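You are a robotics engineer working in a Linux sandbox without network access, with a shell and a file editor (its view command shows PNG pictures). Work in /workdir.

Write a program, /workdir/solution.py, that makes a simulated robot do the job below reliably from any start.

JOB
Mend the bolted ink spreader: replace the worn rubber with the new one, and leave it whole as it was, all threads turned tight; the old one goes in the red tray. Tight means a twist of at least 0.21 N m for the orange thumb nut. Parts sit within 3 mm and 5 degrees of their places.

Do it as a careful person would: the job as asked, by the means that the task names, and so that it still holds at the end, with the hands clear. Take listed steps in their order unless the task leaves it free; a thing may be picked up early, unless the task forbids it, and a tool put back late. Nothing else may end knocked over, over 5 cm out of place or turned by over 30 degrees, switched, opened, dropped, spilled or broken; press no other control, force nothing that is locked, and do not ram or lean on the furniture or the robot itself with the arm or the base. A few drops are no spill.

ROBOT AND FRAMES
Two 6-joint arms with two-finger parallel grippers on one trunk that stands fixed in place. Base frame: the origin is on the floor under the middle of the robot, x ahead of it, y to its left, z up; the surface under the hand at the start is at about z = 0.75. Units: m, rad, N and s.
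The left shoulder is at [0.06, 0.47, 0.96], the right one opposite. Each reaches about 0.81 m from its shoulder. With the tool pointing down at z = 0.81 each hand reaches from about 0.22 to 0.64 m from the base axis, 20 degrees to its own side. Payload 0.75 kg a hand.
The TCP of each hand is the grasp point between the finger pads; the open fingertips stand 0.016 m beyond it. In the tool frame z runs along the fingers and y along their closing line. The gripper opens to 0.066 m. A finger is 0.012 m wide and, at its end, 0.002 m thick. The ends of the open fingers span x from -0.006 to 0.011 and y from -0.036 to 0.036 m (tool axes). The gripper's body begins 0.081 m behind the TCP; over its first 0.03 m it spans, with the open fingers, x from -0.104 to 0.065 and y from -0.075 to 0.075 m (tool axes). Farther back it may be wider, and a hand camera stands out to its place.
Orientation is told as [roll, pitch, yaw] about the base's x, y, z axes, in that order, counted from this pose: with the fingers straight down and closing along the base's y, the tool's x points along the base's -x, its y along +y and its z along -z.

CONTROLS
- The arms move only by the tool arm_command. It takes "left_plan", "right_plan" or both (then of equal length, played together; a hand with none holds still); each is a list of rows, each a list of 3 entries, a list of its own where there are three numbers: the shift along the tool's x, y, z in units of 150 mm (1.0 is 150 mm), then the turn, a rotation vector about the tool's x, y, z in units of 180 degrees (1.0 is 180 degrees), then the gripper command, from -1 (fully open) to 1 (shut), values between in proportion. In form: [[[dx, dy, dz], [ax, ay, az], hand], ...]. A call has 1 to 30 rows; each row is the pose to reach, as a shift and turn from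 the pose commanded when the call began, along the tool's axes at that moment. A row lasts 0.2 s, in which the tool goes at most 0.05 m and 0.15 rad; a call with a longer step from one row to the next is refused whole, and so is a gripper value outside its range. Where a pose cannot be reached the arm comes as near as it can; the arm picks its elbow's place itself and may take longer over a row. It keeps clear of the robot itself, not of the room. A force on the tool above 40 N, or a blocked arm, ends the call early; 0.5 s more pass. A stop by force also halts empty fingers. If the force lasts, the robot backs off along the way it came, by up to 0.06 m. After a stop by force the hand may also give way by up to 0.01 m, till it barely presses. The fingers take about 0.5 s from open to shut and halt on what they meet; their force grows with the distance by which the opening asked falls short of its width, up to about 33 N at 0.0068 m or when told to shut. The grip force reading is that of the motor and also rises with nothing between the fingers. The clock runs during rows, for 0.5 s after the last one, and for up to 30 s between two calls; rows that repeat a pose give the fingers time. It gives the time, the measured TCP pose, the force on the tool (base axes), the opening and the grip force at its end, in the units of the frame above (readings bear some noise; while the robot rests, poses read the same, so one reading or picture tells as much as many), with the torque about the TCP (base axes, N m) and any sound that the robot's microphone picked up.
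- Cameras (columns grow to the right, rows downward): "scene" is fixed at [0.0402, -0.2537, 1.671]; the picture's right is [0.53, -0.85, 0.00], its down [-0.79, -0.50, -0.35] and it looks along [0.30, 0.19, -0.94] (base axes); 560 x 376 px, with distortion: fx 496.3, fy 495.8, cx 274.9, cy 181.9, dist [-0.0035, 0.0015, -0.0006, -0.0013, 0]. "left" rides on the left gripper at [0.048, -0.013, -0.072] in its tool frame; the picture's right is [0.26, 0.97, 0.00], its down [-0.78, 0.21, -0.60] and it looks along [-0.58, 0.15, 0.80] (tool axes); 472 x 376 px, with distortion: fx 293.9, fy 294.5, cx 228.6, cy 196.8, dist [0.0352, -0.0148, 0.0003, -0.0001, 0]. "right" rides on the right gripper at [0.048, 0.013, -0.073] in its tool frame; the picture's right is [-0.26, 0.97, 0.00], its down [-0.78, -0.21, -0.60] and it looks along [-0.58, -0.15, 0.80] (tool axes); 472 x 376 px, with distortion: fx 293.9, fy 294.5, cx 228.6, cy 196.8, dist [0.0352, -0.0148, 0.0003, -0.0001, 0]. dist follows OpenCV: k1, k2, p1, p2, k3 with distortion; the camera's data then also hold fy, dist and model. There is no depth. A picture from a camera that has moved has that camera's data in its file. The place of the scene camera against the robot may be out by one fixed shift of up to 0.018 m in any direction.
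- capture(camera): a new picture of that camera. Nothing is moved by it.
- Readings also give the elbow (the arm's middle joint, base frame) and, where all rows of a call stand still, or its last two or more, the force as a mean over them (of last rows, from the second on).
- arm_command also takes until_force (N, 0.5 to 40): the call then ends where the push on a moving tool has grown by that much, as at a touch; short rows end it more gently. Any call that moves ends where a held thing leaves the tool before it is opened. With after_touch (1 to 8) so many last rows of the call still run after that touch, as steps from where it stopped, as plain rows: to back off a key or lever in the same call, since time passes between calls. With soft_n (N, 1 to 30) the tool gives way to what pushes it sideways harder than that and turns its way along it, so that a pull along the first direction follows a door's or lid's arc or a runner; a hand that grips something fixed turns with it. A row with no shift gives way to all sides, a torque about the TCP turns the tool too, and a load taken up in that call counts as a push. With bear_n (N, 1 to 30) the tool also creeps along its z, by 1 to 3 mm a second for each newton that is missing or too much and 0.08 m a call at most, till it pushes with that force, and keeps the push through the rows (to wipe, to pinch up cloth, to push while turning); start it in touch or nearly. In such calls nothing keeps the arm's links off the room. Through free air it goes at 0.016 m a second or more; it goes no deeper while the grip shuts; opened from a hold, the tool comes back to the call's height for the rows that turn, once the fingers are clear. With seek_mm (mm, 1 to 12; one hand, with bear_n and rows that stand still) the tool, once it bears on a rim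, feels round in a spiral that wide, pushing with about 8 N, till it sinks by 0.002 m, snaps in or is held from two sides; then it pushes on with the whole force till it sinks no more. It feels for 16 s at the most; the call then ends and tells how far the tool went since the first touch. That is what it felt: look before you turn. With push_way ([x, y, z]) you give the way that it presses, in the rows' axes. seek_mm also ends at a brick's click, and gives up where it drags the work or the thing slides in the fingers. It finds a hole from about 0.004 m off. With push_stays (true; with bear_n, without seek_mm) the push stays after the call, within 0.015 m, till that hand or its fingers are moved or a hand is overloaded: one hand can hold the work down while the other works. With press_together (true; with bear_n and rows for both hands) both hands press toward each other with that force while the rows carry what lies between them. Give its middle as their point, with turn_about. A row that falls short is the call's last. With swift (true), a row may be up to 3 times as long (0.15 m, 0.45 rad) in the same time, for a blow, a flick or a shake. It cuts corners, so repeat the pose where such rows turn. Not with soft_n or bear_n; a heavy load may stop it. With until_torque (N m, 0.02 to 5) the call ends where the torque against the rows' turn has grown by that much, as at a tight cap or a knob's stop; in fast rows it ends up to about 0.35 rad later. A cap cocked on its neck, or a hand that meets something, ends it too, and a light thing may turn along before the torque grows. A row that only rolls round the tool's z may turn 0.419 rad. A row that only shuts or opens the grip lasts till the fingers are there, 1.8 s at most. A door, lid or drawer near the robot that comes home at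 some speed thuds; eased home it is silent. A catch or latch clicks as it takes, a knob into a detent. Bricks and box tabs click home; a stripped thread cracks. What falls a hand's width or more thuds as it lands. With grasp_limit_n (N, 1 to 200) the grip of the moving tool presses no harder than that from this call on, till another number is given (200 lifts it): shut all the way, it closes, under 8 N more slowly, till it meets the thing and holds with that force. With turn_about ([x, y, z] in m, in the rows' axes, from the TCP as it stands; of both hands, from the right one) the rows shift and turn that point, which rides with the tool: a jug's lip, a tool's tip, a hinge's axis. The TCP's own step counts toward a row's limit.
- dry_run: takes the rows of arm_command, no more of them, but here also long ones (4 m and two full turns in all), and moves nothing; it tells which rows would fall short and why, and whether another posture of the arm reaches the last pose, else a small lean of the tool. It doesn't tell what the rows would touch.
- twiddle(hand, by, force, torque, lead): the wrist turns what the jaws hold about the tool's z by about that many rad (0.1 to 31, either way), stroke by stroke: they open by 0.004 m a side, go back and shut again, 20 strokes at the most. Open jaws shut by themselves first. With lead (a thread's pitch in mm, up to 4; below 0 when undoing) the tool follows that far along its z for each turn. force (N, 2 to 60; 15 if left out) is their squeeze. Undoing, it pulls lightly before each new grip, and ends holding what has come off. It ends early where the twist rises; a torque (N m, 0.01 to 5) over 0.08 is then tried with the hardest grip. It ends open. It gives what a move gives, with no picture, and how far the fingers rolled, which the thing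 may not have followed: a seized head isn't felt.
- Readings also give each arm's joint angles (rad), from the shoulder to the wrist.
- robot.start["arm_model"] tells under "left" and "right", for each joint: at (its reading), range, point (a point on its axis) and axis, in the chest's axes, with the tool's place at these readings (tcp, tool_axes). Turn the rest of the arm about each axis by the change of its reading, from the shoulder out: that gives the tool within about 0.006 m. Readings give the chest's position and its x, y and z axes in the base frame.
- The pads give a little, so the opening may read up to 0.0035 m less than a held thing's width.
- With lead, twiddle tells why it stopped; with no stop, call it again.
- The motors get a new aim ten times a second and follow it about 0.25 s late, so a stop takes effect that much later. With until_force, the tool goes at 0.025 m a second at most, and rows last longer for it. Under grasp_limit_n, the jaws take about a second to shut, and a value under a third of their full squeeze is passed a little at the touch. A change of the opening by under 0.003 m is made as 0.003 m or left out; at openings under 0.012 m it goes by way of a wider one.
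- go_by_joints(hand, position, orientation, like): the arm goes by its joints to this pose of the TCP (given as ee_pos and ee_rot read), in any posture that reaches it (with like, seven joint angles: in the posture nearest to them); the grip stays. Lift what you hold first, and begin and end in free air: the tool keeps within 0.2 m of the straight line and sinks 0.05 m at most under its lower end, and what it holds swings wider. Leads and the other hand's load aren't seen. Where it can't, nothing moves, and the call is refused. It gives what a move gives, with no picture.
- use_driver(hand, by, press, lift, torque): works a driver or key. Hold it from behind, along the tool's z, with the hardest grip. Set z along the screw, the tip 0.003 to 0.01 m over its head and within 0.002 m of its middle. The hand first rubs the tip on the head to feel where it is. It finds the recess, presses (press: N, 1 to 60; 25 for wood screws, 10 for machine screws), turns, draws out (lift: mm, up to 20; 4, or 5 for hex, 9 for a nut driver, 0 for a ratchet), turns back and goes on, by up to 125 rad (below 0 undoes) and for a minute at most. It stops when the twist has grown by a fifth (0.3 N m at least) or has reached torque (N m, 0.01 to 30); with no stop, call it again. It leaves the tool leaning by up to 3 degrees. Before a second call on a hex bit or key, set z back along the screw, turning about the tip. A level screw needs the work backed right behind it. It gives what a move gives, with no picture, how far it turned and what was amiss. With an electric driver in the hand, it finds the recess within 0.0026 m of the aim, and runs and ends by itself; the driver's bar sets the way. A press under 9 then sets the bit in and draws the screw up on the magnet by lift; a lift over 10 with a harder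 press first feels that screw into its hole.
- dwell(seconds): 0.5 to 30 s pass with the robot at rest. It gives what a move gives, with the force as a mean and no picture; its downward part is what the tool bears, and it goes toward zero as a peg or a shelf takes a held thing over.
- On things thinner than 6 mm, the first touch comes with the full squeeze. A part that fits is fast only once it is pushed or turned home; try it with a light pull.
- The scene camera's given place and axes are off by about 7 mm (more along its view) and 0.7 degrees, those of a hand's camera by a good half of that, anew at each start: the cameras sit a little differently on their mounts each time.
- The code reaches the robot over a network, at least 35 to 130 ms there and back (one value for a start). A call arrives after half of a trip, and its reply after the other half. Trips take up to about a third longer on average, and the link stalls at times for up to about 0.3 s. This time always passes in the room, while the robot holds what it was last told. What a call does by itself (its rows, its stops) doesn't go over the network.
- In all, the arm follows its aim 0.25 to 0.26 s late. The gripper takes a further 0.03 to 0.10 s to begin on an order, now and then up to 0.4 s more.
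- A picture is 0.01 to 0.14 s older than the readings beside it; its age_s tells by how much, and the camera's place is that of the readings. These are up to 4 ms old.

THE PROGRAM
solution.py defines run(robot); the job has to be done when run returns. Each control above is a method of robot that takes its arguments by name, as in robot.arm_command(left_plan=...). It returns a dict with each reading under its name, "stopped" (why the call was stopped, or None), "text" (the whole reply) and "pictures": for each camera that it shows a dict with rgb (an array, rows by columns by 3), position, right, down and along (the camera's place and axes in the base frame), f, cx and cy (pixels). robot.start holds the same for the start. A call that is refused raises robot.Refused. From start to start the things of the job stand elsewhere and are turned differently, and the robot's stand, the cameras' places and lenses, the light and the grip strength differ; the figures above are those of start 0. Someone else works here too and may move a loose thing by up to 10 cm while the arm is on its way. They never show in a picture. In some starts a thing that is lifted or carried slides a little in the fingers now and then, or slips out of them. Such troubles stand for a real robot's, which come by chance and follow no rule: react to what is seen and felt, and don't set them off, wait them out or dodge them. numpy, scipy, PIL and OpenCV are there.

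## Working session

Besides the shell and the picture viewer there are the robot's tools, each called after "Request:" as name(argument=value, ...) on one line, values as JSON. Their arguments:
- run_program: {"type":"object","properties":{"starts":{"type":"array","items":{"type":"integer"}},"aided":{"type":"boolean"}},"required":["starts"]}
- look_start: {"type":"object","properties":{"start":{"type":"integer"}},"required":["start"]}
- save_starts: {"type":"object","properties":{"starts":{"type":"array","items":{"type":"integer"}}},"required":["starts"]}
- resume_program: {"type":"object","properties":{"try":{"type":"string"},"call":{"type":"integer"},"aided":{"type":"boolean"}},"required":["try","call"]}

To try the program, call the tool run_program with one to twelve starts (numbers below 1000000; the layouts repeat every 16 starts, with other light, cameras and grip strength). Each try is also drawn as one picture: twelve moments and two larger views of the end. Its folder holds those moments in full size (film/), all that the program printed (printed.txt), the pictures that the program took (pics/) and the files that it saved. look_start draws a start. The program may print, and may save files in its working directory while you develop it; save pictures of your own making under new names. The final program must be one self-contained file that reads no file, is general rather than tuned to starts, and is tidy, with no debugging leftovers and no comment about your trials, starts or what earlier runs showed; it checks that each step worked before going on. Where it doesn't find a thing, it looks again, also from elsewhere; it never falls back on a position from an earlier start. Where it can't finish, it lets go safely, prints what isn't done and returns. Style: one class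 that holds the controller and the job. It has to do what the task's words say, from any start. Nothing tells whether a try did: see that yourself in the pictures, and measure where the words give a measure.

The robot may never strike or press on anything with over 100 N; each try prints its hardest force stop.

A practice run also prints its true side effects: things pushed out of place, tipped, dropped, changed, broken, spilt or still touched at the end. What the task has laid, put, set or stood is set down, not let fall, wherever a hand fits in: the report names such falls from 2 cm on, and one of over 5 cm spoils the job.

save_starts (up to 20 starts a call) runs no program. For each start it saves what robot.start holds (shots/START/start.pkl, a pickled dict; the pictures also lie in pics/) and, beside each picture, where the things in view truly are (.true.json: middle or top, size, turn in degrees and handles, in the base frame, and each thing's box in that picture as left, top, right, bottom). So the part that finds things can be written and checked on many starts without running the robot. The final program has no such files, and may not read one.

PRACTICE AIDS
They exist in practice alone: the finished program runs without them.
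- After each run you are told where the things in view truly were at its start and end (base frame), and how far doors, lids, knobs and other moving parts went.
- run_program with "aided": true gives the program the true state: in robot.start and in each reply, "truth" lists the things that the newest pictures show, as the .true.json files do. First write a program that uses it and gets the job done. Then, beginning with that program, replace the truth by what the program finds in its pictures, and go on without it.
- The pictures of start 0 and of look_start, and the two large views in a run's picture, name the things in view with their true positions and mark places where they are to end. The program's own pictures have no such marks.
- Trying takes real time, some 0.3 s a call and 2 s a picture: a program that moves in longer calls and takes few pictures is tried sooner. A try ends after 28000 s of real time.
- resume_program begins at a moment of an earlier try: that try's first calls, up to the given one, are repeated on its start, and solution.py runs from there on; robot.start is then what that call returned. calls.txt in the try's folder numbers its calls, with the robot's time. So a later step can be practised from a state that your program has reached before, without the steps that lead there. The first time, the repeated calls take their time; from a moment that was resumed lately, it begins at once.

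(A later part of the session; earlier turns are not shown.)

```bash
cd /workdir/dev; ls; wc -l p1_geo.py p2_vis.py p3_shapes.py p5_things.py p4_kin.py c1_arm.py c2_look.py c3_hand.py c4_job.py z_run.py; cat build.py; cat p1_geo.py p2_vis.py
```

```text
ba.py
base.py
build.py
c1_arm.py
c2_look.py
c3_hand.py
c4_job.py
core.py
d0_log.py
dv.py
e1.py
e10.py
e11.py
e12.py
e13.py
e14.py
e2.py
e20.py
e3.py
e4.py
e5.py
e6.py
e7.py
e8.py
e9.py
fit0.py
fits3.pkl
kin.py
mounts3.pkl
moves.pkl
p1_geo.py
p2_vis.py
p3_shapes.py
p4_kin.py
p5_things.py
play.py
plot.py
t1.py
t10.py
t11.py
t12.py
t13.py
t14.py
t15.py
t16.py
t17.py
t18.py
t19.py
t2.py
t20.py
t21.py
t22.py
t23.py
t24.py
t25.py
t26.py
t27.py
t28.py
t29.py
t3.py
t30.py
t31.py
t4.py
t5.py
t6.py
t6b.py
t7.py
t8.py
t9.py
tools.py
z_run.py
   68 p1_geo.py
  230 p2_vis.py
   44 p3_shapes.py
   96 p5_things.py
  123 p4_kin.py
  204 c1_arm.py
  135 c2_look.py
  192 c3_hand.py
  194 c4_job.py
    4 z_run.py
 1290 total
import sys,glob,os
os.chdir('/workdir/dev')
parts=['p1_geo.py','p2_vis.py','p3_shapes.py','p5_things.py','p4_kin.py']+sorted(glob.glob('c[0-9]*.py'))
s=''.join(open(p).read() for p in parts)
open('core.py','w').write(s)
if len(sys.argv)>1:
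    if sys.argv[1]=='final': s+=open('z_run.py').read()
    else:
        s+=open('d0_log.py').read()+open(sys.argv[1]).read()
        s+='\nSTATE = %r\n'%(open(glob.glob('/workdir/runs/'+sys.argv[2])[0]).read() if len(sys.argv)>2 else None)
    open('/workdir/solution.py','w').write(s); compile(s,'s','exec')
from types import SimpleNamespace

import cv2
import numpy as np
from scipy.optimize import least_squares
from scipy.spatial.transform import Rotation

MM = 0.001


# ---------------------------------------------------------------- geometry

def turn(vector):
    """Rotation matrix of a rotation vector."""
    return cv2.Rodrigues(np.array(vector, float))[0]


def turn_vector(matrix):
    """Rotation vector of a rotation matrix."""
    return Rotation.from_matrix(matrix).as_rotvec()


def pose(axes, place=(0, 0, 0)):
    result = np.eye(4)
    result[:3, :3] = axes
    result[:3, 3] = place
    return result


def shift(x=0.0, y=0.0, z=0.0):
    return pose(np.eye(3), (x, y, z))


def spin(x=0.0, y=0.0, z=0.0):
    return pose(turn((x, y, z)))


def inverse(frame):
    return pose(frame[:3, :3].T, -frame[:3, :3].T @ frame[:3, 3])


def carry(frame, points):
    return np.asarray(points, float) @ frame[:3, :3].T + frame[:3, 3]


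def gap(start, end):
    """Shift and turn from one pose to another, along the axes of the first."""
    step = inverse(start) @ end
    return np.r_[step[:3, 3], turn_vector(step[:3, :3])]


def nudged(frame, step):
    return frame @ pose(turn(step[3:]), step[:3])


def unit(vectors):
    vectors = np.asarray(vectors, float)
    return vectors / np.maximum(np.linalg.norm(vectors, axis=-1, keepdims=True), 1e-12)


def length(vector):
    return float(np.linalg.norm(vector))


def heading(frame):
    """Direction of a frame's x axis, seen from above."""
    return float(np.arctan2(frame[1, 0], frame[0, 0]))


# ---------------------------------------------------------------- pictures

def make_view(picture):
    """A picture with its lens, its given place and its colour gradients."""
    rgb = np.asarray(picture["rgb"], np.float32)[..., :3]
    smooth = cv2.GaussianBlur(rgb, (0, 0), 0.8)
    axes = np.array([picture["right"], picture["down"], picture["along"]], float).T
    return SimpleNamespace(
        smooth=smooth,
        slope_u=cv2.Sobel(smooth, cv2.CV_32F, 1, 0, scale=0.125),
        slope_v=cv2.Sobel(smooth, cv2.CV_32F, 0, 1, scale=0.125),
        level=cv2.GaussianBlur(rgb.mean(2), (0, 0), 2.0) + 0.25 * float(rgb.mean()),
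        focal=np.array([picture["f"], picture.get("fy", picture["f"])], float),
        middle=np.array([picture["cx"], picture["cy"]], float),
        dist=np.array(picture.get("dist", np.zeros(5)), float),
        size=np.array(rgb.shape[1::-1]),
        camera=pose(Rotation.from_matrix(axes).as_matrix(), picture["position"]),
        covered=np.zeros(rgb.shape[:2], np.uint8), joints=None)


def project(view, points):
    """Pixels of points that are given in the camera's frame."""
    flat = points[..., :2] / np.maximum(points[..., 2:], 3 * MM)
    x, y = flat[..., 0], flat[..., 1]
    k1, k2, p1, p2, k3 = view.dist[:5]
    rr = np.minimum(x * x + y * y, 1.5)
    radial = 1 + rr * (k1 + rr * (k2 + rr * k3))
    bent = np.stack([x * radial + 2 * p1 * x * y + p2 * (rr + 2 * x * x),
                     y * radial + 2 * p2 * x * y + p1 * (rr + 2 * y * y)], -1)
    return bent * view.focal + view.middle


def in_open_view(view, pixels, border=3):
    """Which pixels lie in the picture and are not covered by the hand or what it holds."""
    inside = ((pixels >= border) & (pixels <= view.size - 1 - border)).all(-1)
    index = np.clip(np.rint(pixels).astype(int), 0, view.size - 1)
    return inside & (view.covered[index[..., 1], index[..., 0]] == 0)


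def cover(view, points, margin=3):
    """Mark a convex body, given by points in the camera's frame, as blocking the view."""
    pixels = np.rint(np.clip(project(view, points), -3e4, 3e4)).astype(np.int32)
    hull = cv2.convexHull(pixels)
    cv2.fillConvexPoly(view.covered, hull, 1)
    cv2.polylines(view.covered, [hull], True, 1, 2 * margin)


def sample(image, pixels):
    pixels = np.asarray(pixels, np.float32)
    return cv2.remap(image, pixels[..., 0], pixels[..., 1], cv2.INTER_CUBIC, borderMode=cv2.BORDER_REPLICATE)


def blocked(points, eye, boxes):
    """Which points are hidden from the eye by one of the boxes (x0, x1, y0, y1, z0, z1)."""
    way = eye - points
    way[np.abs(way) < 1e-9] = 1e-9
    hidden = np.zeros(len(points), bool)
    for box in boxes:
        first = (box[0::2] + 0.2 * MM - points) / way
        second = (box[1::2] - 0.2 * MM - points) / way
        enter, leave = np.minimum(first, second).max(1), np.maximum(first, second).min(1)
        hidden |= (enter < leave) & (leave > 0) & (enter < 1)
    return hidden


def outline(view, shape, place):
    """A shape's unhidden edge points at a place in the camera's frame: points, pixels, normals."""
    eye = inverse(place)[:3, 3]
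    edges = np.vstack([shape.edges] + [flanks(post, eye) for post in shape.posts])
    edges = edges[~blocked(edges[:, :3], eye, shape.boxes)]
    pixels = project(view, carry(place, edges[:, :3]))
    along = unit(project(view, carry(place, edges[:, :3] + 0.1 * MM * edges[:, 3:6])) - pixels)
    return edges, pixels, np.c_[-along[:, 1], along[:, 0]]


def edge_peaks(view, pixels, normals, reach):
    """Offsets along each normal, and how clear an edge lies at each of them (0 to 1)."""
    offsets = np.arange(-reach - 1, reach + 1.01, 0.5)
    along = np.c_[normals[:, 1], -normals[:, 0]]
    spots = pixels[:, None] + offsets[None, :, None] * normals[:, None]
    slope_u, slope_v = (sum(sample(image, spots + side * along[:, None]) for side in (-1.2, 0, 1.2)) / 3
                        for image in (view.slope_u, view.slope_v))
    across = np.linalg.norm(slope_u * normals[:, 0, None, None] + slope_v * normals[:, 1, None, None], axis=2)
    skew = np.linalg.norm(slope_u * along[:, 0, None, None] + slope_v * along[:, 1, None, None], axis=2)
    before, here, after = across[:, :-2], across[:, 1:-1], across[:, 2:]
    clear = (across - 1.5 * skew)[:, 1:-1] / sample(view.level, spots[:, 1:-1])
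    clear = np.clip((clear - 0.012) / 0.05, 0, 1) ** 0.5 * ((here > before) & (here >= after))
    fine = 0.25 * (after - before) / np.maximum(2 * here - before - after, 1e-6)
    return offsets[1:-1] + np.clip(fine, -0.25, 0.25), clear


def refine(view, shape, place, expected, firmness, reaches=(6, 4, 3, 2, 1.5)):
    """Lay a shape's edges on the picture's; `firmness` weighs the pull toward the expected place."""
    for reach in reaches:
        edges, pixels, normals = outline(view, shape, place)
        seen, total = in_open_view(view, pixels), edges[:, 6].sum()
        if seen.sum() < 12:
            return SimpleNamespace(place=place, match=0.0, count=0.0, total=total, firmness=firmness)
        edges, pixels, normals = edges[seen], pixels[seen], normals[seen]
        offsets, clear = edge_peaks(view, pixels, normals, reach)
        effect = np.stack([((project(view, carry(nudged(place, 1e-5 * axis), edges[:, :3])) - pixels)
                            * normals).sum(1) / 1e-5 for axis in np.eye(6)], 1)
        away, step, rows = gap(expected, place), np.zeros(6), np.arange(len(edges))
        for spread in np.array([0.7, 0.5, 0.35, 0.3]) * reach:
            miss = offsets - (effect @ step)[:, None]
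            liking = clear * np.exp(-0.5 * (miss / spread) ** 2)
            best = liking.argmax(1)
            weight = liking[rows, best] * edges[:, 6]
            known = effect.T @ (effect * weight[:, None]) / (0.6 + 0.15 * reach) ** 2
            pull = effect.T @ (weight * offsets[rows, best]) / (0.6 + 0.15 * reach) ** 2
            step = np.linalg.solve(known + firmness, pull - firmness @ away)
        place = nudged(place, step)
    hits = (clear * np.exp(-0.5 * (miss / 0.8) ** 2)).max(1) * edges[:, 6]
    return SimpleNamespace(place=place, match=hits.sum() / edges[:, 6].sum(), count=hits.sum(), total=total,
                           firmness=known + firmness)


def edge_maps(view):
    """Half-size maps of how clear an edge is, for each of twelve directions of its normal."""
    maps = []
    for angle in np.arange(12) * np.pi / 12:
        c, s = np.float32(np.cos(angle)), np.float32(np.sin(angle))
        across = np.linalg.norm(view.slope_u * c + view.slope_v * s, axis=2)
        skew = np.linalg.norm(view.slope_v * c - view.slope_u * s, axis=2)
        clear = np.clip(((across - 1.5 * skew) / view.level - 0.012) / 0.06, 0, 1)
        maps.append(cv2.GaussianBlur(cv2.dilate(clear, np.ones((3, 3))), (0, 0), 1.2) - 0.25)
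    return maps


def tinted(rgb, tint):
    """Which pixels have a tint: hue and its leeway in degrees, least and most saturation."""
    hsv = cv2.cvtColor(np.clip(rgb, 0, 255) / np.float32(255), cv2.COLOR_RGB2HSV)
    hue, leeway, least, most = tint
    return (np.abs((hsv[..., 0] - hue + 180) % 360 - 180) <= leeway) & (hsv[..., 1] >= least) & (hsv[..., 1] <= most)


def search(view, shape, guesses, span, keep):
    """Slide each guessed place over the picture by up to `span` pixels; the best few that differ."""
    half = int(span) // 2 + 1
    maps = np.array(edge_maps(view) + [tinted(view.smooth, shape.tint) - np.float32(0.5)]) * (view.covered == 0)
    maps = np.pad(maps[:, ::2, ::2], ((0, 0), (2 * half, 2 * half), (2 * half, 2 * half)))
    found = []
    for place in guesses:
        edges, pixels, normals = outline(view, shape, place)
        layers = np.rint(np.arctan2(normals[:, 1], normals[:, 0]) * 12 / np.pi).astype(int) % 12
        layers = np.r_[layers, np.full(len(shape.spots), 12)]
        weights = np.r_[edges[:, 6], np.full(len(shape.spots), 2.0)].astype(np.float32)
        corners = np.rint(np.vstack([pixels, project(view, carry(place, shape.spots))]) / 2).astype(int) + half
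        near = ((corners >= 0) & (corners < np.array(maps.shape[:0:-1]) - 2 * half)).all(1)
        score = np.zeros((2 * half + 1, 2 * half + 1), np.float32)
        for weight, layer, (column, row) in zip(weights[near], layers[near], corners[near]):
            score += weight * maps[layer, row:row + 2 * half + 1, column:column + 2 * half + 1]
        depth = np.median(carry(place, edges[:, :3])[:, 2])
        for _ in range(2):
            row, column = np.unravel_index(score.argmax(), score.shape)
            slide = 2 * (np.array([column, row]) - half) / view.focal * depth
            found.append((score[row, column], shift(*slide) @ place))
            score[max(row - 3, 0):row + 4, max(column - 3, 0):column + 4] = -1e9
    chosen = []
    for _, place in sorted(found, key=lambda item: -item[0]):
        if all(length(gap(place, other) / ([4 * MM] * 3 + [0.1] * 3)) > 1 for other in chosen):
            chosen.append(place)
        if len(chosen) == keep:
            break
    return chosen


def firm(place, angle):
    """Firmness of a belief that holds to about this distance and angle."""
    return np.diag(1.0 / np.r_[np.broadcast_to(place, 3), np.broadcast_to(angle, 3)] ** 2)


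def square_on(view, frame, reach, cell):
    """The picture redrawn square-on to a frame's xy plane, around its origin."""
    count = int(reach / cell)
    x, y = np.meshgrid(np.arange(-count, count + 1), np.arange(count, -count - 1, -1))
    points = carry(inverse(view.camera) @ frame, np.stack([x, y, 0 * x], -1) * cell)
    pixels = project(view, points)
    eye = carry(inverse(frame), view.camera[:3, 3]) / cell
    flat = make_view(dict(rgb=sample(view.smooth, pixels), position=view.camera[:3, 3], f=max(eye[2], 1.0),
                          right=frame[:3, 0], down=-frame[:3, 1], along=-frame[:3, 2],
                          cx=count + eye[0], cy=count - eye[1]))
    flat.covered = (~in_open_view(view, pixels) | (points[..., 2] < 0.02)).astype(np.uint8)
    return flat


def likely_places(view, shape, frame, doubt, keep):
    """A square-on view, and the likeliest places in it of a shape within `doubt` of a frame."""
    def range_of(limit, step):
        return np.arange(-round(limit / step), round(limit / step) + 1) * step

    radius = shape.radius
    cell = np.clip(radius / 75, 0.6 * MM, 1.5 * MM)
    flat = square_on(view, frame @ shift(z=shape.top), max(doubt[:2]) + radius + 0.01, cell)
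    place, distance = inverse(flat.camera) @ frame, length(view.camera[:3, 3] - frame[:3, 3])
    guesses = [place @ shift(z=rise) @ spin(z=yaw) @ spin(x=pitch)
               for rise in range_of(doubt[2], 4 * cell * distance / radius)
               for yaw in range_of(min(doubt[5], shape.period / 2), min(6 * cell / radius, 0.13))
               for pitch in range_of(doubt[3], 15 * cell / radius)]
    return flat, search(flat, shape, guesses, max(doubt[:2]) / cell, keep)


def best_of(fits):
    return max((fit for fit in fits if fit), key=lambda fit: fit.count * fit.match, default=None)


def fit_near(view, shape, frame, doubt):
    """The shape's pose within `doubt` (shifts and turns along its axes) of a frame; None if it is not there."""
    doubt = np.r_[doubt[:5], max(doubt[5], 5 * MM / shape.radius)]
    least_match, least_share = (0.55, 0.15) if doubt[1] < 0.01 else (0.68, 0.3)
    flat, places = likely_places(view, shape, frame, doubt, 5)
    firmness, fits = firm(doubt[:3] / 2, doubt[3:] / 2), []
    for place in places:
        place = refine(flat, shape, place, inverse(flat.camera) @ frame, firmness, (6, 4, 3)).place
        fit = refine(view, shape, inverse(view.camera) @ flat.camera @ place, inverse(view.camera) @ frame, firmness)
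        spots = project(view, carry(fit.place, shape.spots))
        spots = spots[in_open_view(view, spots)]
        fit.frame, fit.joints = view.camera @ fit.place, view.joints
        fit.tint = tinted(sample(view.smooth, spots[None]), shape.tint).mean() if len(spots) else 0.0
        if (fit.match > least_match and fit.tint > 0.5 and fit.count > least_share * fit.total
                and np.all(np.abs(gap(frame, fit.frame)) < 2 * doubt)):
            fits.append(fit)
    return best_of(fits)


def fit_wide(view, shape, frame, doubt):
    """As fit_near, for a shape anywhere within 17 cm of a level frame and turned any way."""
    flat, places = likely_places(view, shape, frame, np.array([0.17, 0.17, 0, 0, 0, np.pi]), 6)
    return best_of(fit_near(view, shape, flat.camera @ place, doubt) for place in places)
```

```bash
cd /workdir/dev; cat p3_shapes.py p5_things.py p4_kin.py
```

```text
# ---------------------------------------------------------------- shapes (sizes in mm)

def line(start, end, step=3.0, weight=1.0):
    """Edge points along a straight edge: place, direction, weight."""
    start, end = np.array(start, float), np.array(end, float)
    count = max(2, int(round(length(end - start) / step)))
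    places = start + ((np.arange(count) + 0.5) / count)[:, None] * (end - start)
    return np.c_[places * MM, np.tile(unit(end - start), (count, 1)), np.full(count, weight)]


def ring(x, y, z, radius, count=14, weight=1.0, lobe=0.0):
    """Edge points round a circle, which may bear eight lobes."""
    angle = np.arange(count)[:, None] * 2 * np.pi / count + [0, 1e-3]
    reach = radius + lobe * np.cos(8 * angle)
    places = np.stack([x + reach * np.cos(angle), y + reach * np.sin(angle), np.full(angle.shape, z)], -1)
    return np.c_[places[:, 0] * MM, unit(places[:, 1] - places[:, 0]), np.full(count, weight)]


def rim(x0, x1, y0, y1, z, step=3.0, weight=1.0):
    return np.vstack([line((x0, y, z), (x1, y, z), 0.67 * step, weight) for y in (y0, y1)]
                     + [line((x, y0, z), (x, y1, z), step, weight) for x in (x0, x1)])


def flanks(post, eye):
    """The two lines that bound an upright post (x, y, radius, bottom, top) as the eye sees it."""
    x, y, radius, bottom, top = post
    dx, dy = radius * unit(eye[:2] / MM - (x, y))
    return np.vstack([line((x - side * dy, y + side * dx, bottom), (x - side * dy, y + side * dx, top), 1.5)
                      for side in (1, -1)])


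def patch(xs, ys, z):
    """A grid of points on a level face."""
    return np.array([(x, y, z) for x in xs for y in ys], float)


def shape_of(edges, boxes=(), posts=(), spots=(), marks=(), tint=None, top=0, period=2 * np.pi):
    """A thing's looks: edges, boxes that hide them, posts, spots of one tint, and marks to keep in view."""
    edges = np.vstack(edges)
    return SimpleNamespace(edges=edges, boxes=np.array(boxes, float).reshape(-1, 6) * MM, posts=posts,
                           spots=np.array(spots, float).reshape(-1, 3) * MM, marks=np.array(marks, float) * MM,
                           tint=tint or (0, 180, 0, 1), top=top * MM, period=period,
                           radius=np.linalg.norm(edges[:, :2], axis=1).max())


def finger_shape(width):
    """The edges of both fingertips in the tool's frame."""
    edges = []
    for side in (1, -1):
        y = width / 2 / MM
        edges += [line((8.85, side * y, 16), (-1, side * y, 16), 1.2),
                  line((-1, side * y, 16), (-17.3, side * (y + 4.5), -29), 3.0),
                  line((8.85, side * (y + 2), 16), (13.6, side * (y + 12.3), -8), 1.9)]
    return shape_of(edges)


def finger_bodies(width):
    """Points on the outside of each finger, in the tool's frame."""
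    y = width / 2 / MM
    return [np.array([(x, side * (y + out), 16 - up) for up in (0, 10, 24, 45, 70)
                      for x in (-1 - 0.37 * up, 8.85 + 0.22 * up) for out in (0.08 * up, 2 + 0.45 * up)]) * MM
            for side in (1, -1)]


GREEN, OCHRE, ORANGE, RED = (125, 45, 0.18, 1), (36, 26, 0.18, 1), (20, 16, 0.33, 1), (0, 18, 0.25, 1)
STEEL = (0, 180, 0, 0.35)
PINS = (-48, 48)
STUD_TOP = 54.5 * MM
NUT_HOME, NUT_FREE = 44 * MM, 49.3 * MM  # the nut's underside when screwed down, and when it only stands on the stud


def slab_shape(width, height, holes_at, tint, period):
    """The bar or a rubber: 140 mm along y, with three holes."""
    half = width / 2
    return shape_of([rim(-half, half, -70, 70, height)]
                    + [ring(holes_at, y, height, 3.75, weight=2) for y in (0,) + PINS],
                    [(-half, half, -70, 70, 0, height)],
                    spots=patch(np.linspace(4 - half, half - 4, 4), (-62, -36, -24, -12, 12, 24, 36, 62), height),
                    marks=patch((-half, 0, half), (-70, -35, 0, 35, 70), height),
                    tint=tint, top=height, period=period)


def squeezed(rubber, width):
    """A rubber's shape as a grip narrows it."""
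    return SimpleNamespace(**{**vars(rubber), "edges": rubber.edges * np.r_[width / 0.046, np.ones(6)]})


def nut_shape():
    return shape_of([ring(0, 0, z, 13.45, 48, lobe=0.6) for z in (4, 16)] + [ring(0, 0, 16, 3.3, weight=2)],
                    [(-x, x, -y, y, 0, 15.9) for x, y in ((12.2, 4), (4, 12.2), (9.4, 9.4))],
                    spots=patch((-8, -5, 5, 8), (-7, -2, 2, 7), 16), marks=patch((-20, 0, 20), (-20, 0, 20), 16),
                    tint=ORANGE, top=16, period=np.pi / 4)


def tray_shape():
    return shape_of([line((-81, y, 25), (81, y, 25), 4) for y in (-60, 60)]
                    + [line((x, -46, 25), (x, 46, 25), 4) for x in (-95, 95)],
                    spots=patch(np.linspace(-87, 87, 9), np.linspace(-52, 52, 6), 25),
                    marks=np.vstack([patch((-80, -40, 0, 40, 80), (-60, 60), 25), patch((-95, 95), (-45, 0, 45), 25)]),
                    tint=RED, top=25, period=np.pi)


def spreader_shape(layers):
    """The handle with this many of rubber, bar and nut on it; the origin is on the table under the stud."""
    top = (25, 34, 44, 44)[layers]
    edges = [line((-14 if layers == 0 else 12, y, 25), (35, y, 25), 2) for y in (-70, 70)]
    edges += [ring(0, y, 46.3, 1.6, 10) for y in PINS]
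    edges += [ring(0, 0, 54.4, 1.9, 10) if layers < 3 else ring(0, 0, 60, 3.3, weight=2)]
    edges += [rim(-34, 12, -70, 70, 34) if layers == 1 else line((-34, -70, 34), (-34, 70, 34)) if layers
              else line((-13.8, -70, 25), (-13.8, 70, 25))]
    if layers > 1:
        edges += [rim(-12, 12, -70, 70, 44)] + [ring(0, y, 44, 3.8) for y in PINS]
        edges += [line((-34, y, 34), (-12, y, 34), 2) for y in (-70, 70)]
    boxes = [(37, 75, -69, 69, 25, 40), (-34, 12, -70, 70, 25, 34), (-12, 12, -70, 70, 34, 44),
             (-14, 14, -14, 14, 44, 59.9)]
    posts = [(0, y, 2.95, top + 1, 43) for y in PINS if layers < 2] + [(0, 0, 2.95, top + 1, 52)] * (layers < 3)
    marks = [patch((-4, 4), (-4, 4), 54), patch((-4, 4), (-4, 4), top), patch((-4, 4), PINS, 46),
             patch((-4, 4), PINS, top), patch((-12, 12, 30), (-70, 70), top)]
    spots = [patch((46, 56, 66), np.linspace(-60, 60, 8), 41), patch((25,), np.linspace(-60, 60, 8), 25)]
    return shape_of(edges, boxes[:layers + 1], posts, np.vstack(spots), np.vstack(marks), OCHRE, top)


def make_thing(name, shape, size=(0, 0, 0), tips=1.5, opening=66, sway=(3, 8, 8, 250, 60, 50)):
    """A thing of the job: its size, the fingertips' height and opening at it, and how far it may sway in them."""
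    half = np.array(size) / 2
    return SimpleNamespace(name=name, shape=shape, frame=None, sure=False, width=size[0] * MM, tips=tips * MM,
                           opening=opening * MM, sway=np.array(sway) * MM, failed=[], rest=None,
                           corners=np.vstack([patch(half[0] * np.array([-1, 1]), half[1] * np.array([-1, 1]), z)
                                              for z in (0, size[2])]) * MM)


def make_goal(base, places, leeway, limit=np.inf):
    """Places on a base where a part may end, the leeway (mm and mrad) and the dearest grip allowed."""
    return SimpleNamespace(base=base, places=places, leeway=np.array(leeway) * MM, limit=limit)


def turns_of(place, count):
    """The places in which a part of this symmetry lies alike."""
    return [place @ spin(z=2 * np.pi * i / count) for i in range(count)]


# ---------------------------------------------------------------- arm model

TABLE = 0.75
DOWNWARD = pose(np.diag([-1.0, 1.0, -1.0]))             # the tool at roll, pitch and yaw zero
BENCH = shift(0.36, 0, TABLE)                           # the middle of the bench in front of the robot
RAMP_SLACK = np.array([3.0, 4.0, 6.5, 2.5, 3.5, 2.5]) * MM  # half the dead band of each joint in a ramp, rad
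STEP_SLACK = np.array([2.0, 3.0, 3.0, 1.5, 0.5, 1.5]) * MM  # the same in a single short step
REACH_SLACK = np.array([0, 21.0, 0, 0, 0, 0]) * MM          # its growth with each metre of reach


def make_arm(start, side):
    """Kinematics and state of one arm."""
    model = start["arm_model"][side]
    used = [i for i, axis in enumerate(model["axis"]) if length(axis) > 0.5]
    chest = pose(Rotation.from_matrix(np.array(start["chest axes"]).T).as_matrix(), start["chest position"])
    return SimpleNamespace(
        side=side, used=used,
        at=np.array(model["at"])[used],
        limits=np.array(model["range"])[used],
        axes=unit(np.array(model["axis"])[used] @ chest[:3, :3].T),
        points=carry(chest, np.array(model["point"])[used]),
        rest=chest @ pose(Rotation.from_matrix(np.array(model["tool_axes"]).T).as_matrix(), model["tcp"]),
        handed=np.sign(np.dot(model["axis"][used[-1]], model["tool_axes"][2])),
        base=inverse(BENCH), offsets=np.zeros(6), grip=-1.0, fingers=None, mount=None, view=None,
        held=None, hold=None, goal=None, misses=0)


def forward(arm, joints, base=np.eye(4)):
    """The tool's pose at these joint angles, and its Jacobian."""
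    frame, axes, points = base, [], []
    for axis, point, angle in zip(arm.axes, arm.points, joints - arm.at):
        axes.append(frame[:3, :3] @ axis)
        points.append(frame[:3, :3] @ point + frame[:3, 3])
        rotation = turn(axis * angle)
        frame = frame @ pose(rotation, point - rotation @ point)
    frame = frame @ arm.rest
    return frame, np.vstack([np.cross(axes, frame[:3, 3] - np.array(points)).T, np.array(axes).T])


def true_forward(arm, joints):
    """As forward, in the spreader's frame and with the offsets of the joints' readings allowed for."""
    return forward(arm, joints + arm.offsets, arm.base)


def base_gap(start, end):
    """Shift and turn from one pose to another, along the room's axes."""
    return np.r_[end[:3, 3] - start[:3, 3], turn_vector(end[:3, :3] @ start[:3, :3].T)]


def solve_joints(arm, target, joints):
    """Joint readings near the given ones that put the tool at the target; None if there are none."""
    joints = joints.copy()
    for _ in range(40):
        frame, jacobian = true_forward(arm, joints)
        error = base_gap(frame, target)
        if length(error) < 2e-5:
            return joints
        step = np.linalg.solve(jacobian.T @ jacobian + 1e-5 * np.eye(6), jacobian.T @ error)
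        joints += step * min(1.0, 0.4 / np.abs(step).max())
        joints[2] = max(joints[2], arm.limits[2, 0])
    return None


def wrapped(angle):
    return (angle + np.pi) % (2 * np.pi) - np.pi


def hand_pose(x, y, z, yaw):
    """The tool pointing straight down."""
    return shift(x, y, z) @ spin(z=yaw) @ DOWNWARD


def levelled(frame, height=0.0):
    return shift(*frame[:2, 3], height) @ spin(z=heading(frame))


def shoulder_span(arm, point):
    """How far a point lies from the arm's shoulder."""
    return length(point - carry(arm.base, arm.points[1]))


def within_reach(arm, target):
    """Whether a pose of the tool is reached with some room to spare in every joint."""
    if shoulder_span(arm, carry(target, (0, 0, -0.2))) > 0.61:
        return False
    joints = solve_joints(arm, target, np.array([0.6, 0.4, 1.6, 0.0, 1.2, 0.0]))
    if joints is None:
        return False
    joints[5] = wrapped(joints[5])
    spare = np.minimum(joints - arm.limits[:, 0], arm.limits[:, 1] - joints)
    return bool(np.all(spare > [0.1, 0.06, 0.45, 0.1, 0.1, 0.15]))


def leaflet_overlap(target):
    """How far the hand would reach into the room kept for the leaflet that leans behind the jig."""
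    body = [(-104, 0, -81), (65, 0, -81), (0, 75, -81), (0, -75, -81), (-70, 55, -81), (-70, -55, -81),
            (50, 55, -81), (50, -55, -81), (0, 40, 16), (0, -40, 16)]
    x, y, z = carry(target, np.array(body) * MM).T
    return max(0.0, np.minimum(x - 0.095 - 0.36 * z, 0.24 - np.abs(y + 0.03)).max())


def calibrate(arm, sightings):
    """Fit joint offsets, camera mount and base to sightings of the spreader; returns the worst misfit."""
    first = true_forward(arm, sightings[0].joints)[0] @ arm.mount @ sightings[0].place
    play = np.linalg.inv(firm(0.3 * MM, 0.002))
    roots = [np.linalg.cholesky(np.linalg.inv(np.linalg.inv(fit.firmness) + play)).T for fit in sightings]
    finger_root = np.linalg.cholesky(arm.fingers.firmness).T
    table = arm.base[2, 3] + TABLE

    def misfit(guess):
        mount, thing = inverse(nudged(arm.fingers.place, guess[6:12])), nudged(first, guess[12:])
        parts = [root @ gap(fit.place, inverse(forward(arm, fit.joints + guess[:6], arm.base)[0] @ mount) @ thing)
                 for fit, root in zip(sightings, roots)]
        return np.concatenate(parts + [guess[:6] / [0.02, 0.02, 0.02, 0.05, 0.05, 0.05], finger_root @ guess[6:12],
                                       thing[2, :2] / 0.002, [(thing[2, 3] - table) / (4 * MM)]])

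    result = least_squares(misfit, np.r_[arm.offsets, np.zeros(12)], x_scale=0.01, loss="soft_l1", f_scale=2.0)
    thing = nudged(first, result.x[12:])
    arm.offsets, arm.mount = result.x[:6], inverse(nudged(arm.fingers.place, result.x[6:12]))
    arm.base = inverse(levelled(thing, thing[2, 3])) @ arm.base
    return np.abs(result.fun).max()
```

```bash
cd /workdir/dev; cat c1_arm.py c2_look.py
```

```text
# ---------------------------------------------------------------- the job

CLEAR = 0.068                                                 # height that passes over everything at the jig
CLOSE = np.array([6 * MM, 6 * MM, 5 * MM, 0.02, 0.02, 0.05])  # doubts about a thing's pose
NEAR = np.array([0.012, 0.012, 0.012, 0.12, 0.1, 0.12])
LOOSE = np.array([0.015, 0.015, 0.02, 0.25, 0.15, 0.12])
LEVEL = np.array([1, 1, 4 * MM, 0.02, 0.02, 1])
IN_JIG = np.array([5 * MM, 5 * MM, 2 * MM, 0.012, 0.012, 0.04])
SEATED = np.array([3.5 * MM, 3.5 * MM, 3 * MM, 0.04, 0.06, 0.045])
BENCH_SPOTS = [(0.0, 0.0), (0.0, 0.25), (0.0, -0.25), (0.0, 0.45), (0.0, -0.45)]
SWING = 2.75                                                  # the wrist's roll to either side in a stroke
PITCH = 1 * MM
SNUG, TIGHT = 0.1, 0.4                                        # torque readings, N m; they include the wrist's friction


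class Trouble(Exception):
    """A step did not work."""


class SpreaderRepair:
    """Arm control, perception and the job. Poses are in the spreader's frame: x away from the robot, z up."""

    def __init__(self, robot):
        self.robot = robot
        self.readings = dict(robot.start)
        self.arms = {side: make_arm(robot.start, side) for side in ("left", "right")}
        self.main = self.working = None
        self.spreader = make_thing("spreader", spreader_shape(3))
        self.tray = make_thing("red tray", tray_shape())
        self.nut = make_thing("thumb nut", nut_shape(), (27, 27, 16), 3, 44, (3, 6, 8, 100, 100, 400))
        self.bar = make_thing("clamp bar", slab_shape(24, 10, 0, STEEL, np.pi), (24, 140, 10), opening=40)
        self.worn, self.new = (make_thing(name, slab_shape(46, 9, 11, tint, 2 * np.pi), (46, 140, 9), opening=62)
                               for name, tint in (("worn rubber", OCHRE), ("new rubber", GREEN)))

    # ------------------------------------------------------------ readings

    def call(self, control, **arguments):
        reply = getattr(self.robot, control)(**arguments)
        self.readings.update(reply)
        return reply

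    def reading(self, arm, name):
        return np.array(self.readings[f"{arm.side}_{name}"], float)

    def width(self, arm):
        return float(self.reading(arm, "grip_width"))

    def read_pose(self, arm):
        axes = Rotation.from_euler("xyz", self.reading(arm, "ee_rot")).as_matrix()
        return pose(axes @ DOWNWARD[:3, :3], self.reading(arm, "ee_pos"))

    def joints(self, arm):
        """The joint readings, sharpened by the pose reading."""
        joints = self.reading(arm, "joint angles")[arm.used]
        frame, jacobian = forward(arm, joints)
        weights = 1 / np.repeat([0.2 * MM, 0.6 * MM], 3)
        matrix = np.vstack([jacobian * weights[:, None], np.eye(6) / (0.6 * MM)])
        error = np.r_[base_gap(frame, self.read_pose(arm)) * weights, np.zeros(6)]
        return joints + np.linalg.lstsq(matrix, error, rcond=None)[0]

    def tool(self, arm):
        return true_forward(arm, self.joints(arm))[0]

    def twist(self, arm):
        """The torque against tightening."""
        return float(self.reading(arm, "torque")[2])

    def wrist(self, arm):
        """The wrist's roll about the tool's z."""
        return arm.handed * self.joints(arm)[5]

    # ------------------------------------------------------------ motion

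    def command(self, arm, steps, **options):
        """Play steps (shift and turn along the tool's axes) from the pose last commanded."""
        rows = [[(step[:3] / 0.15).tolist(), (step[3:] / np.pi).tolist(), arm.grip] for step in steps]
        stopped = self.call("arm_command", **{f"{arm.side}_plan": rows}, **options)["stopped"]
        if stopped and "until_torque" not in options:
            raise Trouble(f"the {arm.side} arm was stopped: {stopped}")
        return stopped

    def path_to(self, arm, target, stride):
        """Joint readings along a straight line to the target, the wrist turning the way that it can."""
        joints, start = self.joints(arm), self.tool(arm)
        end = solve_joints(arm, target, joints)
        if end is None:
            raise Trouble(f"a place is out of the {arm.side} arm's reach")
        roll = arm.handed * (wrapped(end[5]) - joints[5])
        way = base_gap(start, target @ spin(z=-roll))
        count = int(max(1, np.ceil(length(way[:3]) / stride), np.ceil((length(way[3:]) + abs(roll)) / 0.12)))
        path = []
        for part in np.arange(1, count + 1) / count:
            between = pose(turn(part * way[3:]) @ start[:3, :3], start[:3, 3] + part * way[:3]) @ spin(z=part * roll)
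            joints = solve_joints(arm, between, joints)
            if joints is None:
                raise Trouble(f"a path leaves the {arm.side} arm's reach")
            path.append(joints)
        return path

    def follow(self, arm, path):
        """Lead the joints through a path, each a dead band ahead of where it is to be, then ease off."""
        last = self.joints(arm)
        origin, aims = forward(arm, last)[0], []
        reach = length((forward(arm, path[-1])[0][:3, 3] - arm.points[1])[:2])
        slack = (RAMP_SLACK if len(path) > 2 else STEP_SLACK) + reach * REACH_SLACK
        for joints in path:
            aims.append(joints + slack * np.clip((joints - last) * len(path) / (1.5 * MM), -1, 1))
            last = joints
        aims += [aims[-1], aims[-1], path[-1]]
        self.command(arm, [gap(origin, forward(arm, aim)[0]) for aim in aims])

    def move(self, arm, target, stride=0.03):
        for _ in range(5):
            path = self.path_to(arm, target, stride)
            self.follow(arm, path[:24])
            if len(path) <= 24:
                return

    def settle(self, arm, target, aside=0.6 * MM, height=1.2 * MM, tries=6):
        """Inch onto a target, leaving small errors to the light joints; gives up if something is in the way."""
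        scale, pressed = np.array([aside, aside, height, 0.012, 0.012, 0.007]), 0.0
        for attempt in range(tries):
            joints = self.joints(arm)
            frame, jacobian = true_forward(arm, joints)
            error = base_gap(frame, target) / scale
            pressed += error[2] * height
            if length(error[:2]) < 1 and np.abs(error[2:]).max() < 1 or attempt and pressed < -0.012:
                return
            matrix = np.vstack([jacobian / scale[:, None], np.diag([1, 2, 1, 0.5, 0.5, 0.3]) / 0.03])
            step = np.linalg.lstsq(matrix, np.r_[error, np.zeros(6)], rcond=None)[0]
            self.follow(arm, [joints + 0.8 * step * min(1.0, 0.03 / np.abs(step).max())])

    def creep(self, arm, target, way):
        """Go along a way to the target in short steps that mend sideways errors; stops where it is blocked."""
        left = count = int(max(1, round(length(way) / (3.5 * MM))))
        halts = 4 * (way[2] < 0)
        while left:
            joints = self.joints(arm)
            frame, jacobian = true_forward(arm, joints)
            step = 0.6 * base_gap(frame, shift(*-way * left / count) @ target)
            if step[2] < -0.6 * 5.5 * MM:
                return
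            if halts and count - left < 3 and length(step[:2]) > 0.6 * 1.1 * MM:
                step[2], halts = max(step[2], 0), halts - 1
            else:
                step[:3], left = step[:3] + way / count, left - 1
            self.follow(arm, [joints + np.linalg.solve(jacobian, step)])

    def roll(self, arm, angle, pace=0.41, **options):
        """Turn the wrist alone."""
        count = max(1, int(np.ceil(abs(angle) / pace)))
        return self.command(arm, [np.r_[np.zeros(5), angle * (i + 1) / count] for i in range(count)], **options)

    def open_to(self, arm, width):
        arm.held, arm.grip = None, float(np.clip(1 - 2 * width / 0.066, -1, 1))
        self.command(arm, [np.zeros(6)] * 3)

    def shut(self, arm, force=200):
        arm.grip = 1.0
        self.command(arm, [np.zeros(6)] * 3, grasp_limit_n=force)

    def raised(self, arm, target, height=CLEAR):
        """The target, lifted as far as needed for the fingertips and their load to be at this height."""
        points = np.array([(0, 0.033, 0.016), (0, -0.033, 0.016)])
        if arm.held:
            points = np.vstack([points, carry(arm.hold, arm.held.corners)])
        return shift(z=max(0.0, height - carry(target, points)[:, 2].min())) @ target

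    def draw_off(self, arm):
        """If the held part is on the posts, draw it up off them.

        The hand bears a little away from the robot: a handle dragged up that way falls back into its jig.
        """
        x, y, z = (inverse(self.spreader.frame) @ self.tool(arm) @ arm.hold)[:3, 3]
        if abs(x + 5 * MM) < 0.012 and abs(y) < 8 * MM and z < STUD_TOP:
            way = self.spreader.frame[:3, 2] * (STUD_TOP + 2 * MM - z)
            self.creep(arm, shift(*way) @ shift(x=1 * MM) @ self.tool(arm), way)

    def rise(self, arm):
        """Go straight up till the hand and its load clear the bench."""
        if arm.held:
            self.draw_off(arm)
        target = self.raised(arm, self.tool(arm))
        for _ in range(3):
            if target[2, 3] - self.tool(arm)[2, 3] > 4 * MM:
                self.move(arm, shift(z=2 * MM) @ target, 8 * MM if arm.held else 0.015)

    def travel(self, arm, target):
        """Go over the top of things to above the target, the other arm out of the way."""
        if self.working is not arm:
            self.park(self.other(arm))
            self.working = arm
        self.rise(arm)
        self.move(arm, self.raised(arm, target))

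    def other(self, arm):
        return self.arms["right" if arm.side == "left" else "left"]

    def park(self, arm):
        sign = 1 if arm.side == "left" else -1
        self.rise(arm)
        self.move(arm, arm.base @ hand_pose(0.3, 0.44 * sign, TABLE + 0.24, -0.5 * sign), 0.04)

    # ------------------------------------------------------------ looking

    def view_of(self, arm, picture):
        """A hand camera's picture, with the camera's true place and the fingers masked out."""
        view = make_view(picture)
        if arm.fingers is None or arm.fingers.match < 0.85 and not arm.held:
            given, shape = inverse(view.camera) @ self.read_pose(arm), finger_shape(self.width(arm))
            guesses = search(view, shape, [shift(z=depth * MM) @ given for depth in (-6, 0, 6)], 40, 5)
            fit = max((refine(view, shape, guess, given, firm(4 * MM, 0.005)) for guess in guesses),
                      key=lambda found: found.match)
            if arm.fingers is None or fit.match > arm.fingers.match:
                arm.fingers, arm.mount = fit, inverse(fit.place)
        view.joints, view.camera, arm.view = self.joints(arm), self.tool(arm) @ arm.mount, view
        for body in finger_bodies(self.width(arm)):
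            cover(view, carry(inverse(arm.mount), body))
        return view

    def look(self, arm):
        """Take a picture; what the hand holds is measured in it and then masked out."""
        view = self.view_of(arm, self.call("capture", camera=arm.side)["pictures"][arm.side])
        if arm.held:
            shape = arm.held.shape
            if arm.held is self.worn or arm.held is self.new:
                shape = squeezed(shape, self.width(arm) + 0.6 * MM)
            view.held = fit_near(view, shape, self.tool(arm) @ arm.hold, arm.held.sway)
            if view.held:
                arm.hold = arm.mount @ view.held.place
            cover(view, carry(inverse(arm.mount) @ arm.hold, arm.held.corners))
        return view

    def sight(self, thing, view, doubt, around=None):
        """Find a thing in a view: where it was, or else anywhere round a spot."""
        fit, most = None, LEVEL if thing is self.tray else np.inf
        if thing.frame is not None:
            fit = (fit_near(view, thing.shape, thing.frame, np.minimum(doubt, most))
                   or doubt[0] > CLOSE[0] and fit_near(view, thing.shape, thing.frame, CLOSE))
        if around is not None and not (fit and fit.match > 0.85):
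            heights = (0.0,) if thing is self.spreader or thing is self.tray else (0.008, 0.035)
            fit = best_of([fit] + [fit_wide(view, thing.shape, shift(*around, height), np.minimum(LOOSE, most))
                                   for height in heights])
        if fit and -0.04 < fit.frame[2, 3] < 0.07:
            thing.frame, thing.sure = levelled(fit.frame) if thing is self.tray else fit.frame, True
            return fit
        return None

    def best_view(self, arm, marks, choices, used):
        """Of (cost, pose) choices, a reachable one that shows the marks and differs from those used."""
        here = self.tool(arm)

        def cost(choice):
            price, target = choice
            seen = in_open_view(arm.view, project(arm.view, carry(inverse(target @ arm.mount), marks))).mean()
            alike = sum(np.exp(-length(gap(other, target) / ([0.08] * 3 + [0.9] * 3)) ** 2) for other in used)
            return (price - 6 * seen + 4 * alike + 100 * leaflet_overlap(target)
                    + 0.1 * length(gap(here, target)[3:]))

        return next((target for _, target in sorted(choices, key=cost)
                     if leaflet_overlap(target) < 0.01 and (inverse(arm.base) @ target)[0, 3] > 0.22
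                     and within_reach(arm, target)), None)

    def viewpoint(self, arm, marks, height, used):
        """A pose for the empty hand to look at these marks from."""
        choices = [(8 * (abs(back - 0.02) + rise),
                    shift(*marks.mean(0)) @ hand_pose(0, 0, height + rise, yaw) @ shift(x=back))
                   for yaw in np.arange(24) * np.pi / 12 for back in (0.0, 0.03, 0.07, 0.12, 0.16, 0.2)
                   for rise in (0.0, 0.03, 0.06)]
        return self.best_view(arm, marks, choices, used)

    def seek(self, thing):
        """Look for a thing where it was, then round about, then all over the bench."""
        spots = BENCH_SPOTS + [(-0.1, y) for y in (0.0, 0.15, -0.15, 0.3, -0.3)]
        if thing.frame is not None:
            steps = [(0, 0), (0, 0), (0, 0.11), (0, -0.11), (-0.09, 0), (0.09, 0)]
            spots = [thing.frame[:2, 3] + step for step in steps] + spots
        used = []
        for spot in spots:
            marks = np.r_[spot, 0.015] + patch((-80, 0, 80), (-80, 0, 80), 0) * MM
            for arm in sorted(self.arms.values(), key=lambda arm: shoulder_span(arm, marks[4])):
                target = self.viewpoint(arm, marks, 0.13, used)
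                if target is not None:
                    used.append(target)
                    self.travel(arm, target)
                    if self.sight(thing, self.look(arm), LOOSE, spot):
                        return
                    break
        raise Trouble(f"the {thing.name} is nowhere to be seen")

    def survey(self):
        """Rough places of the spreader, the tray and the new rubber, from the first pictures."""
        pictures = self.robot.start["pictures"]
        views = [self.view_of(arm, pictures[side]) for side, arm in self.arms.items()] + [make_view(pictures["scene"])]
        views[2].camera = inverse(BENCH) @ views[2].camera
        for thing, height in ((self.spreader, 0.0), (self.tray, 0.0), (self.new, 0.012)):
            fits = (fit_wide(view, thing.shape, shift(x + 0.05, y, height), LOOSE)
                    for x, y in BENCH_SPOTS[:3] for view in views)
            thing.frame = next((fit.frame for fit in fits if fit and fit.match > 0.84), None)
        self.spreader.sure = self.spreader.frame is not None

    def take_bearings(self, arm):
        """Look at the spreader from several sides and fit the arm's model to what is seen."""
        used, sightings = [], []
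        for _ in range(7):
            target = self.viewpoint(arm, carry(self.spreader.frame, self.spreader.shape.marks), 0.085, used)
            if target is None:
                break
            used.append(target)
            self.travel(arm, target)
            fit = self.sight(self.spreader, self.look(arm), LOOSE, self.spreader.frame[:2, 3])
            if fit and fit.match > 0.75:
                sightings.append(fit)
                before = arm.base
                misfit = calibrate(arm, sightings)
                self.spreader.frame, used = np.eye(4), [arm.base @ inverse(before) @ target for target in used]
                if len(sightings) >= 3 and misfit < 6:
                    return
                if misfit >= 6:
                    sightings.pop(0)
        self.spreader.sure = False
        raise Trouble(f"the {arm.side} hand gets no good view of the spreader")

    def find_bearings(self):
        """Make the spreader the origin for both arms; the one nearer to it does most of the work."""
        if not self.spreader.sure:
            self.seek(self.spreader)
        origin = inverse(levelled(self.spreader.frame))
        for thing in (self.spreader, self.tray, self.new):
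            if thing.frame is not None:
                thing.frame = origin @ (levelled(thing.frame) if thing is self.tray else thing.frame)
        for arm in self.arms.values():
            arm.base = origin @ arm.base
        self.main, helper = sorted(self.arms.values(), key=lambda arm: shoulder_span(arm, np.zeros(3)))
        self.take_bearings(helper)
        self.take_bearings(self.main)
        self.set_out()
```

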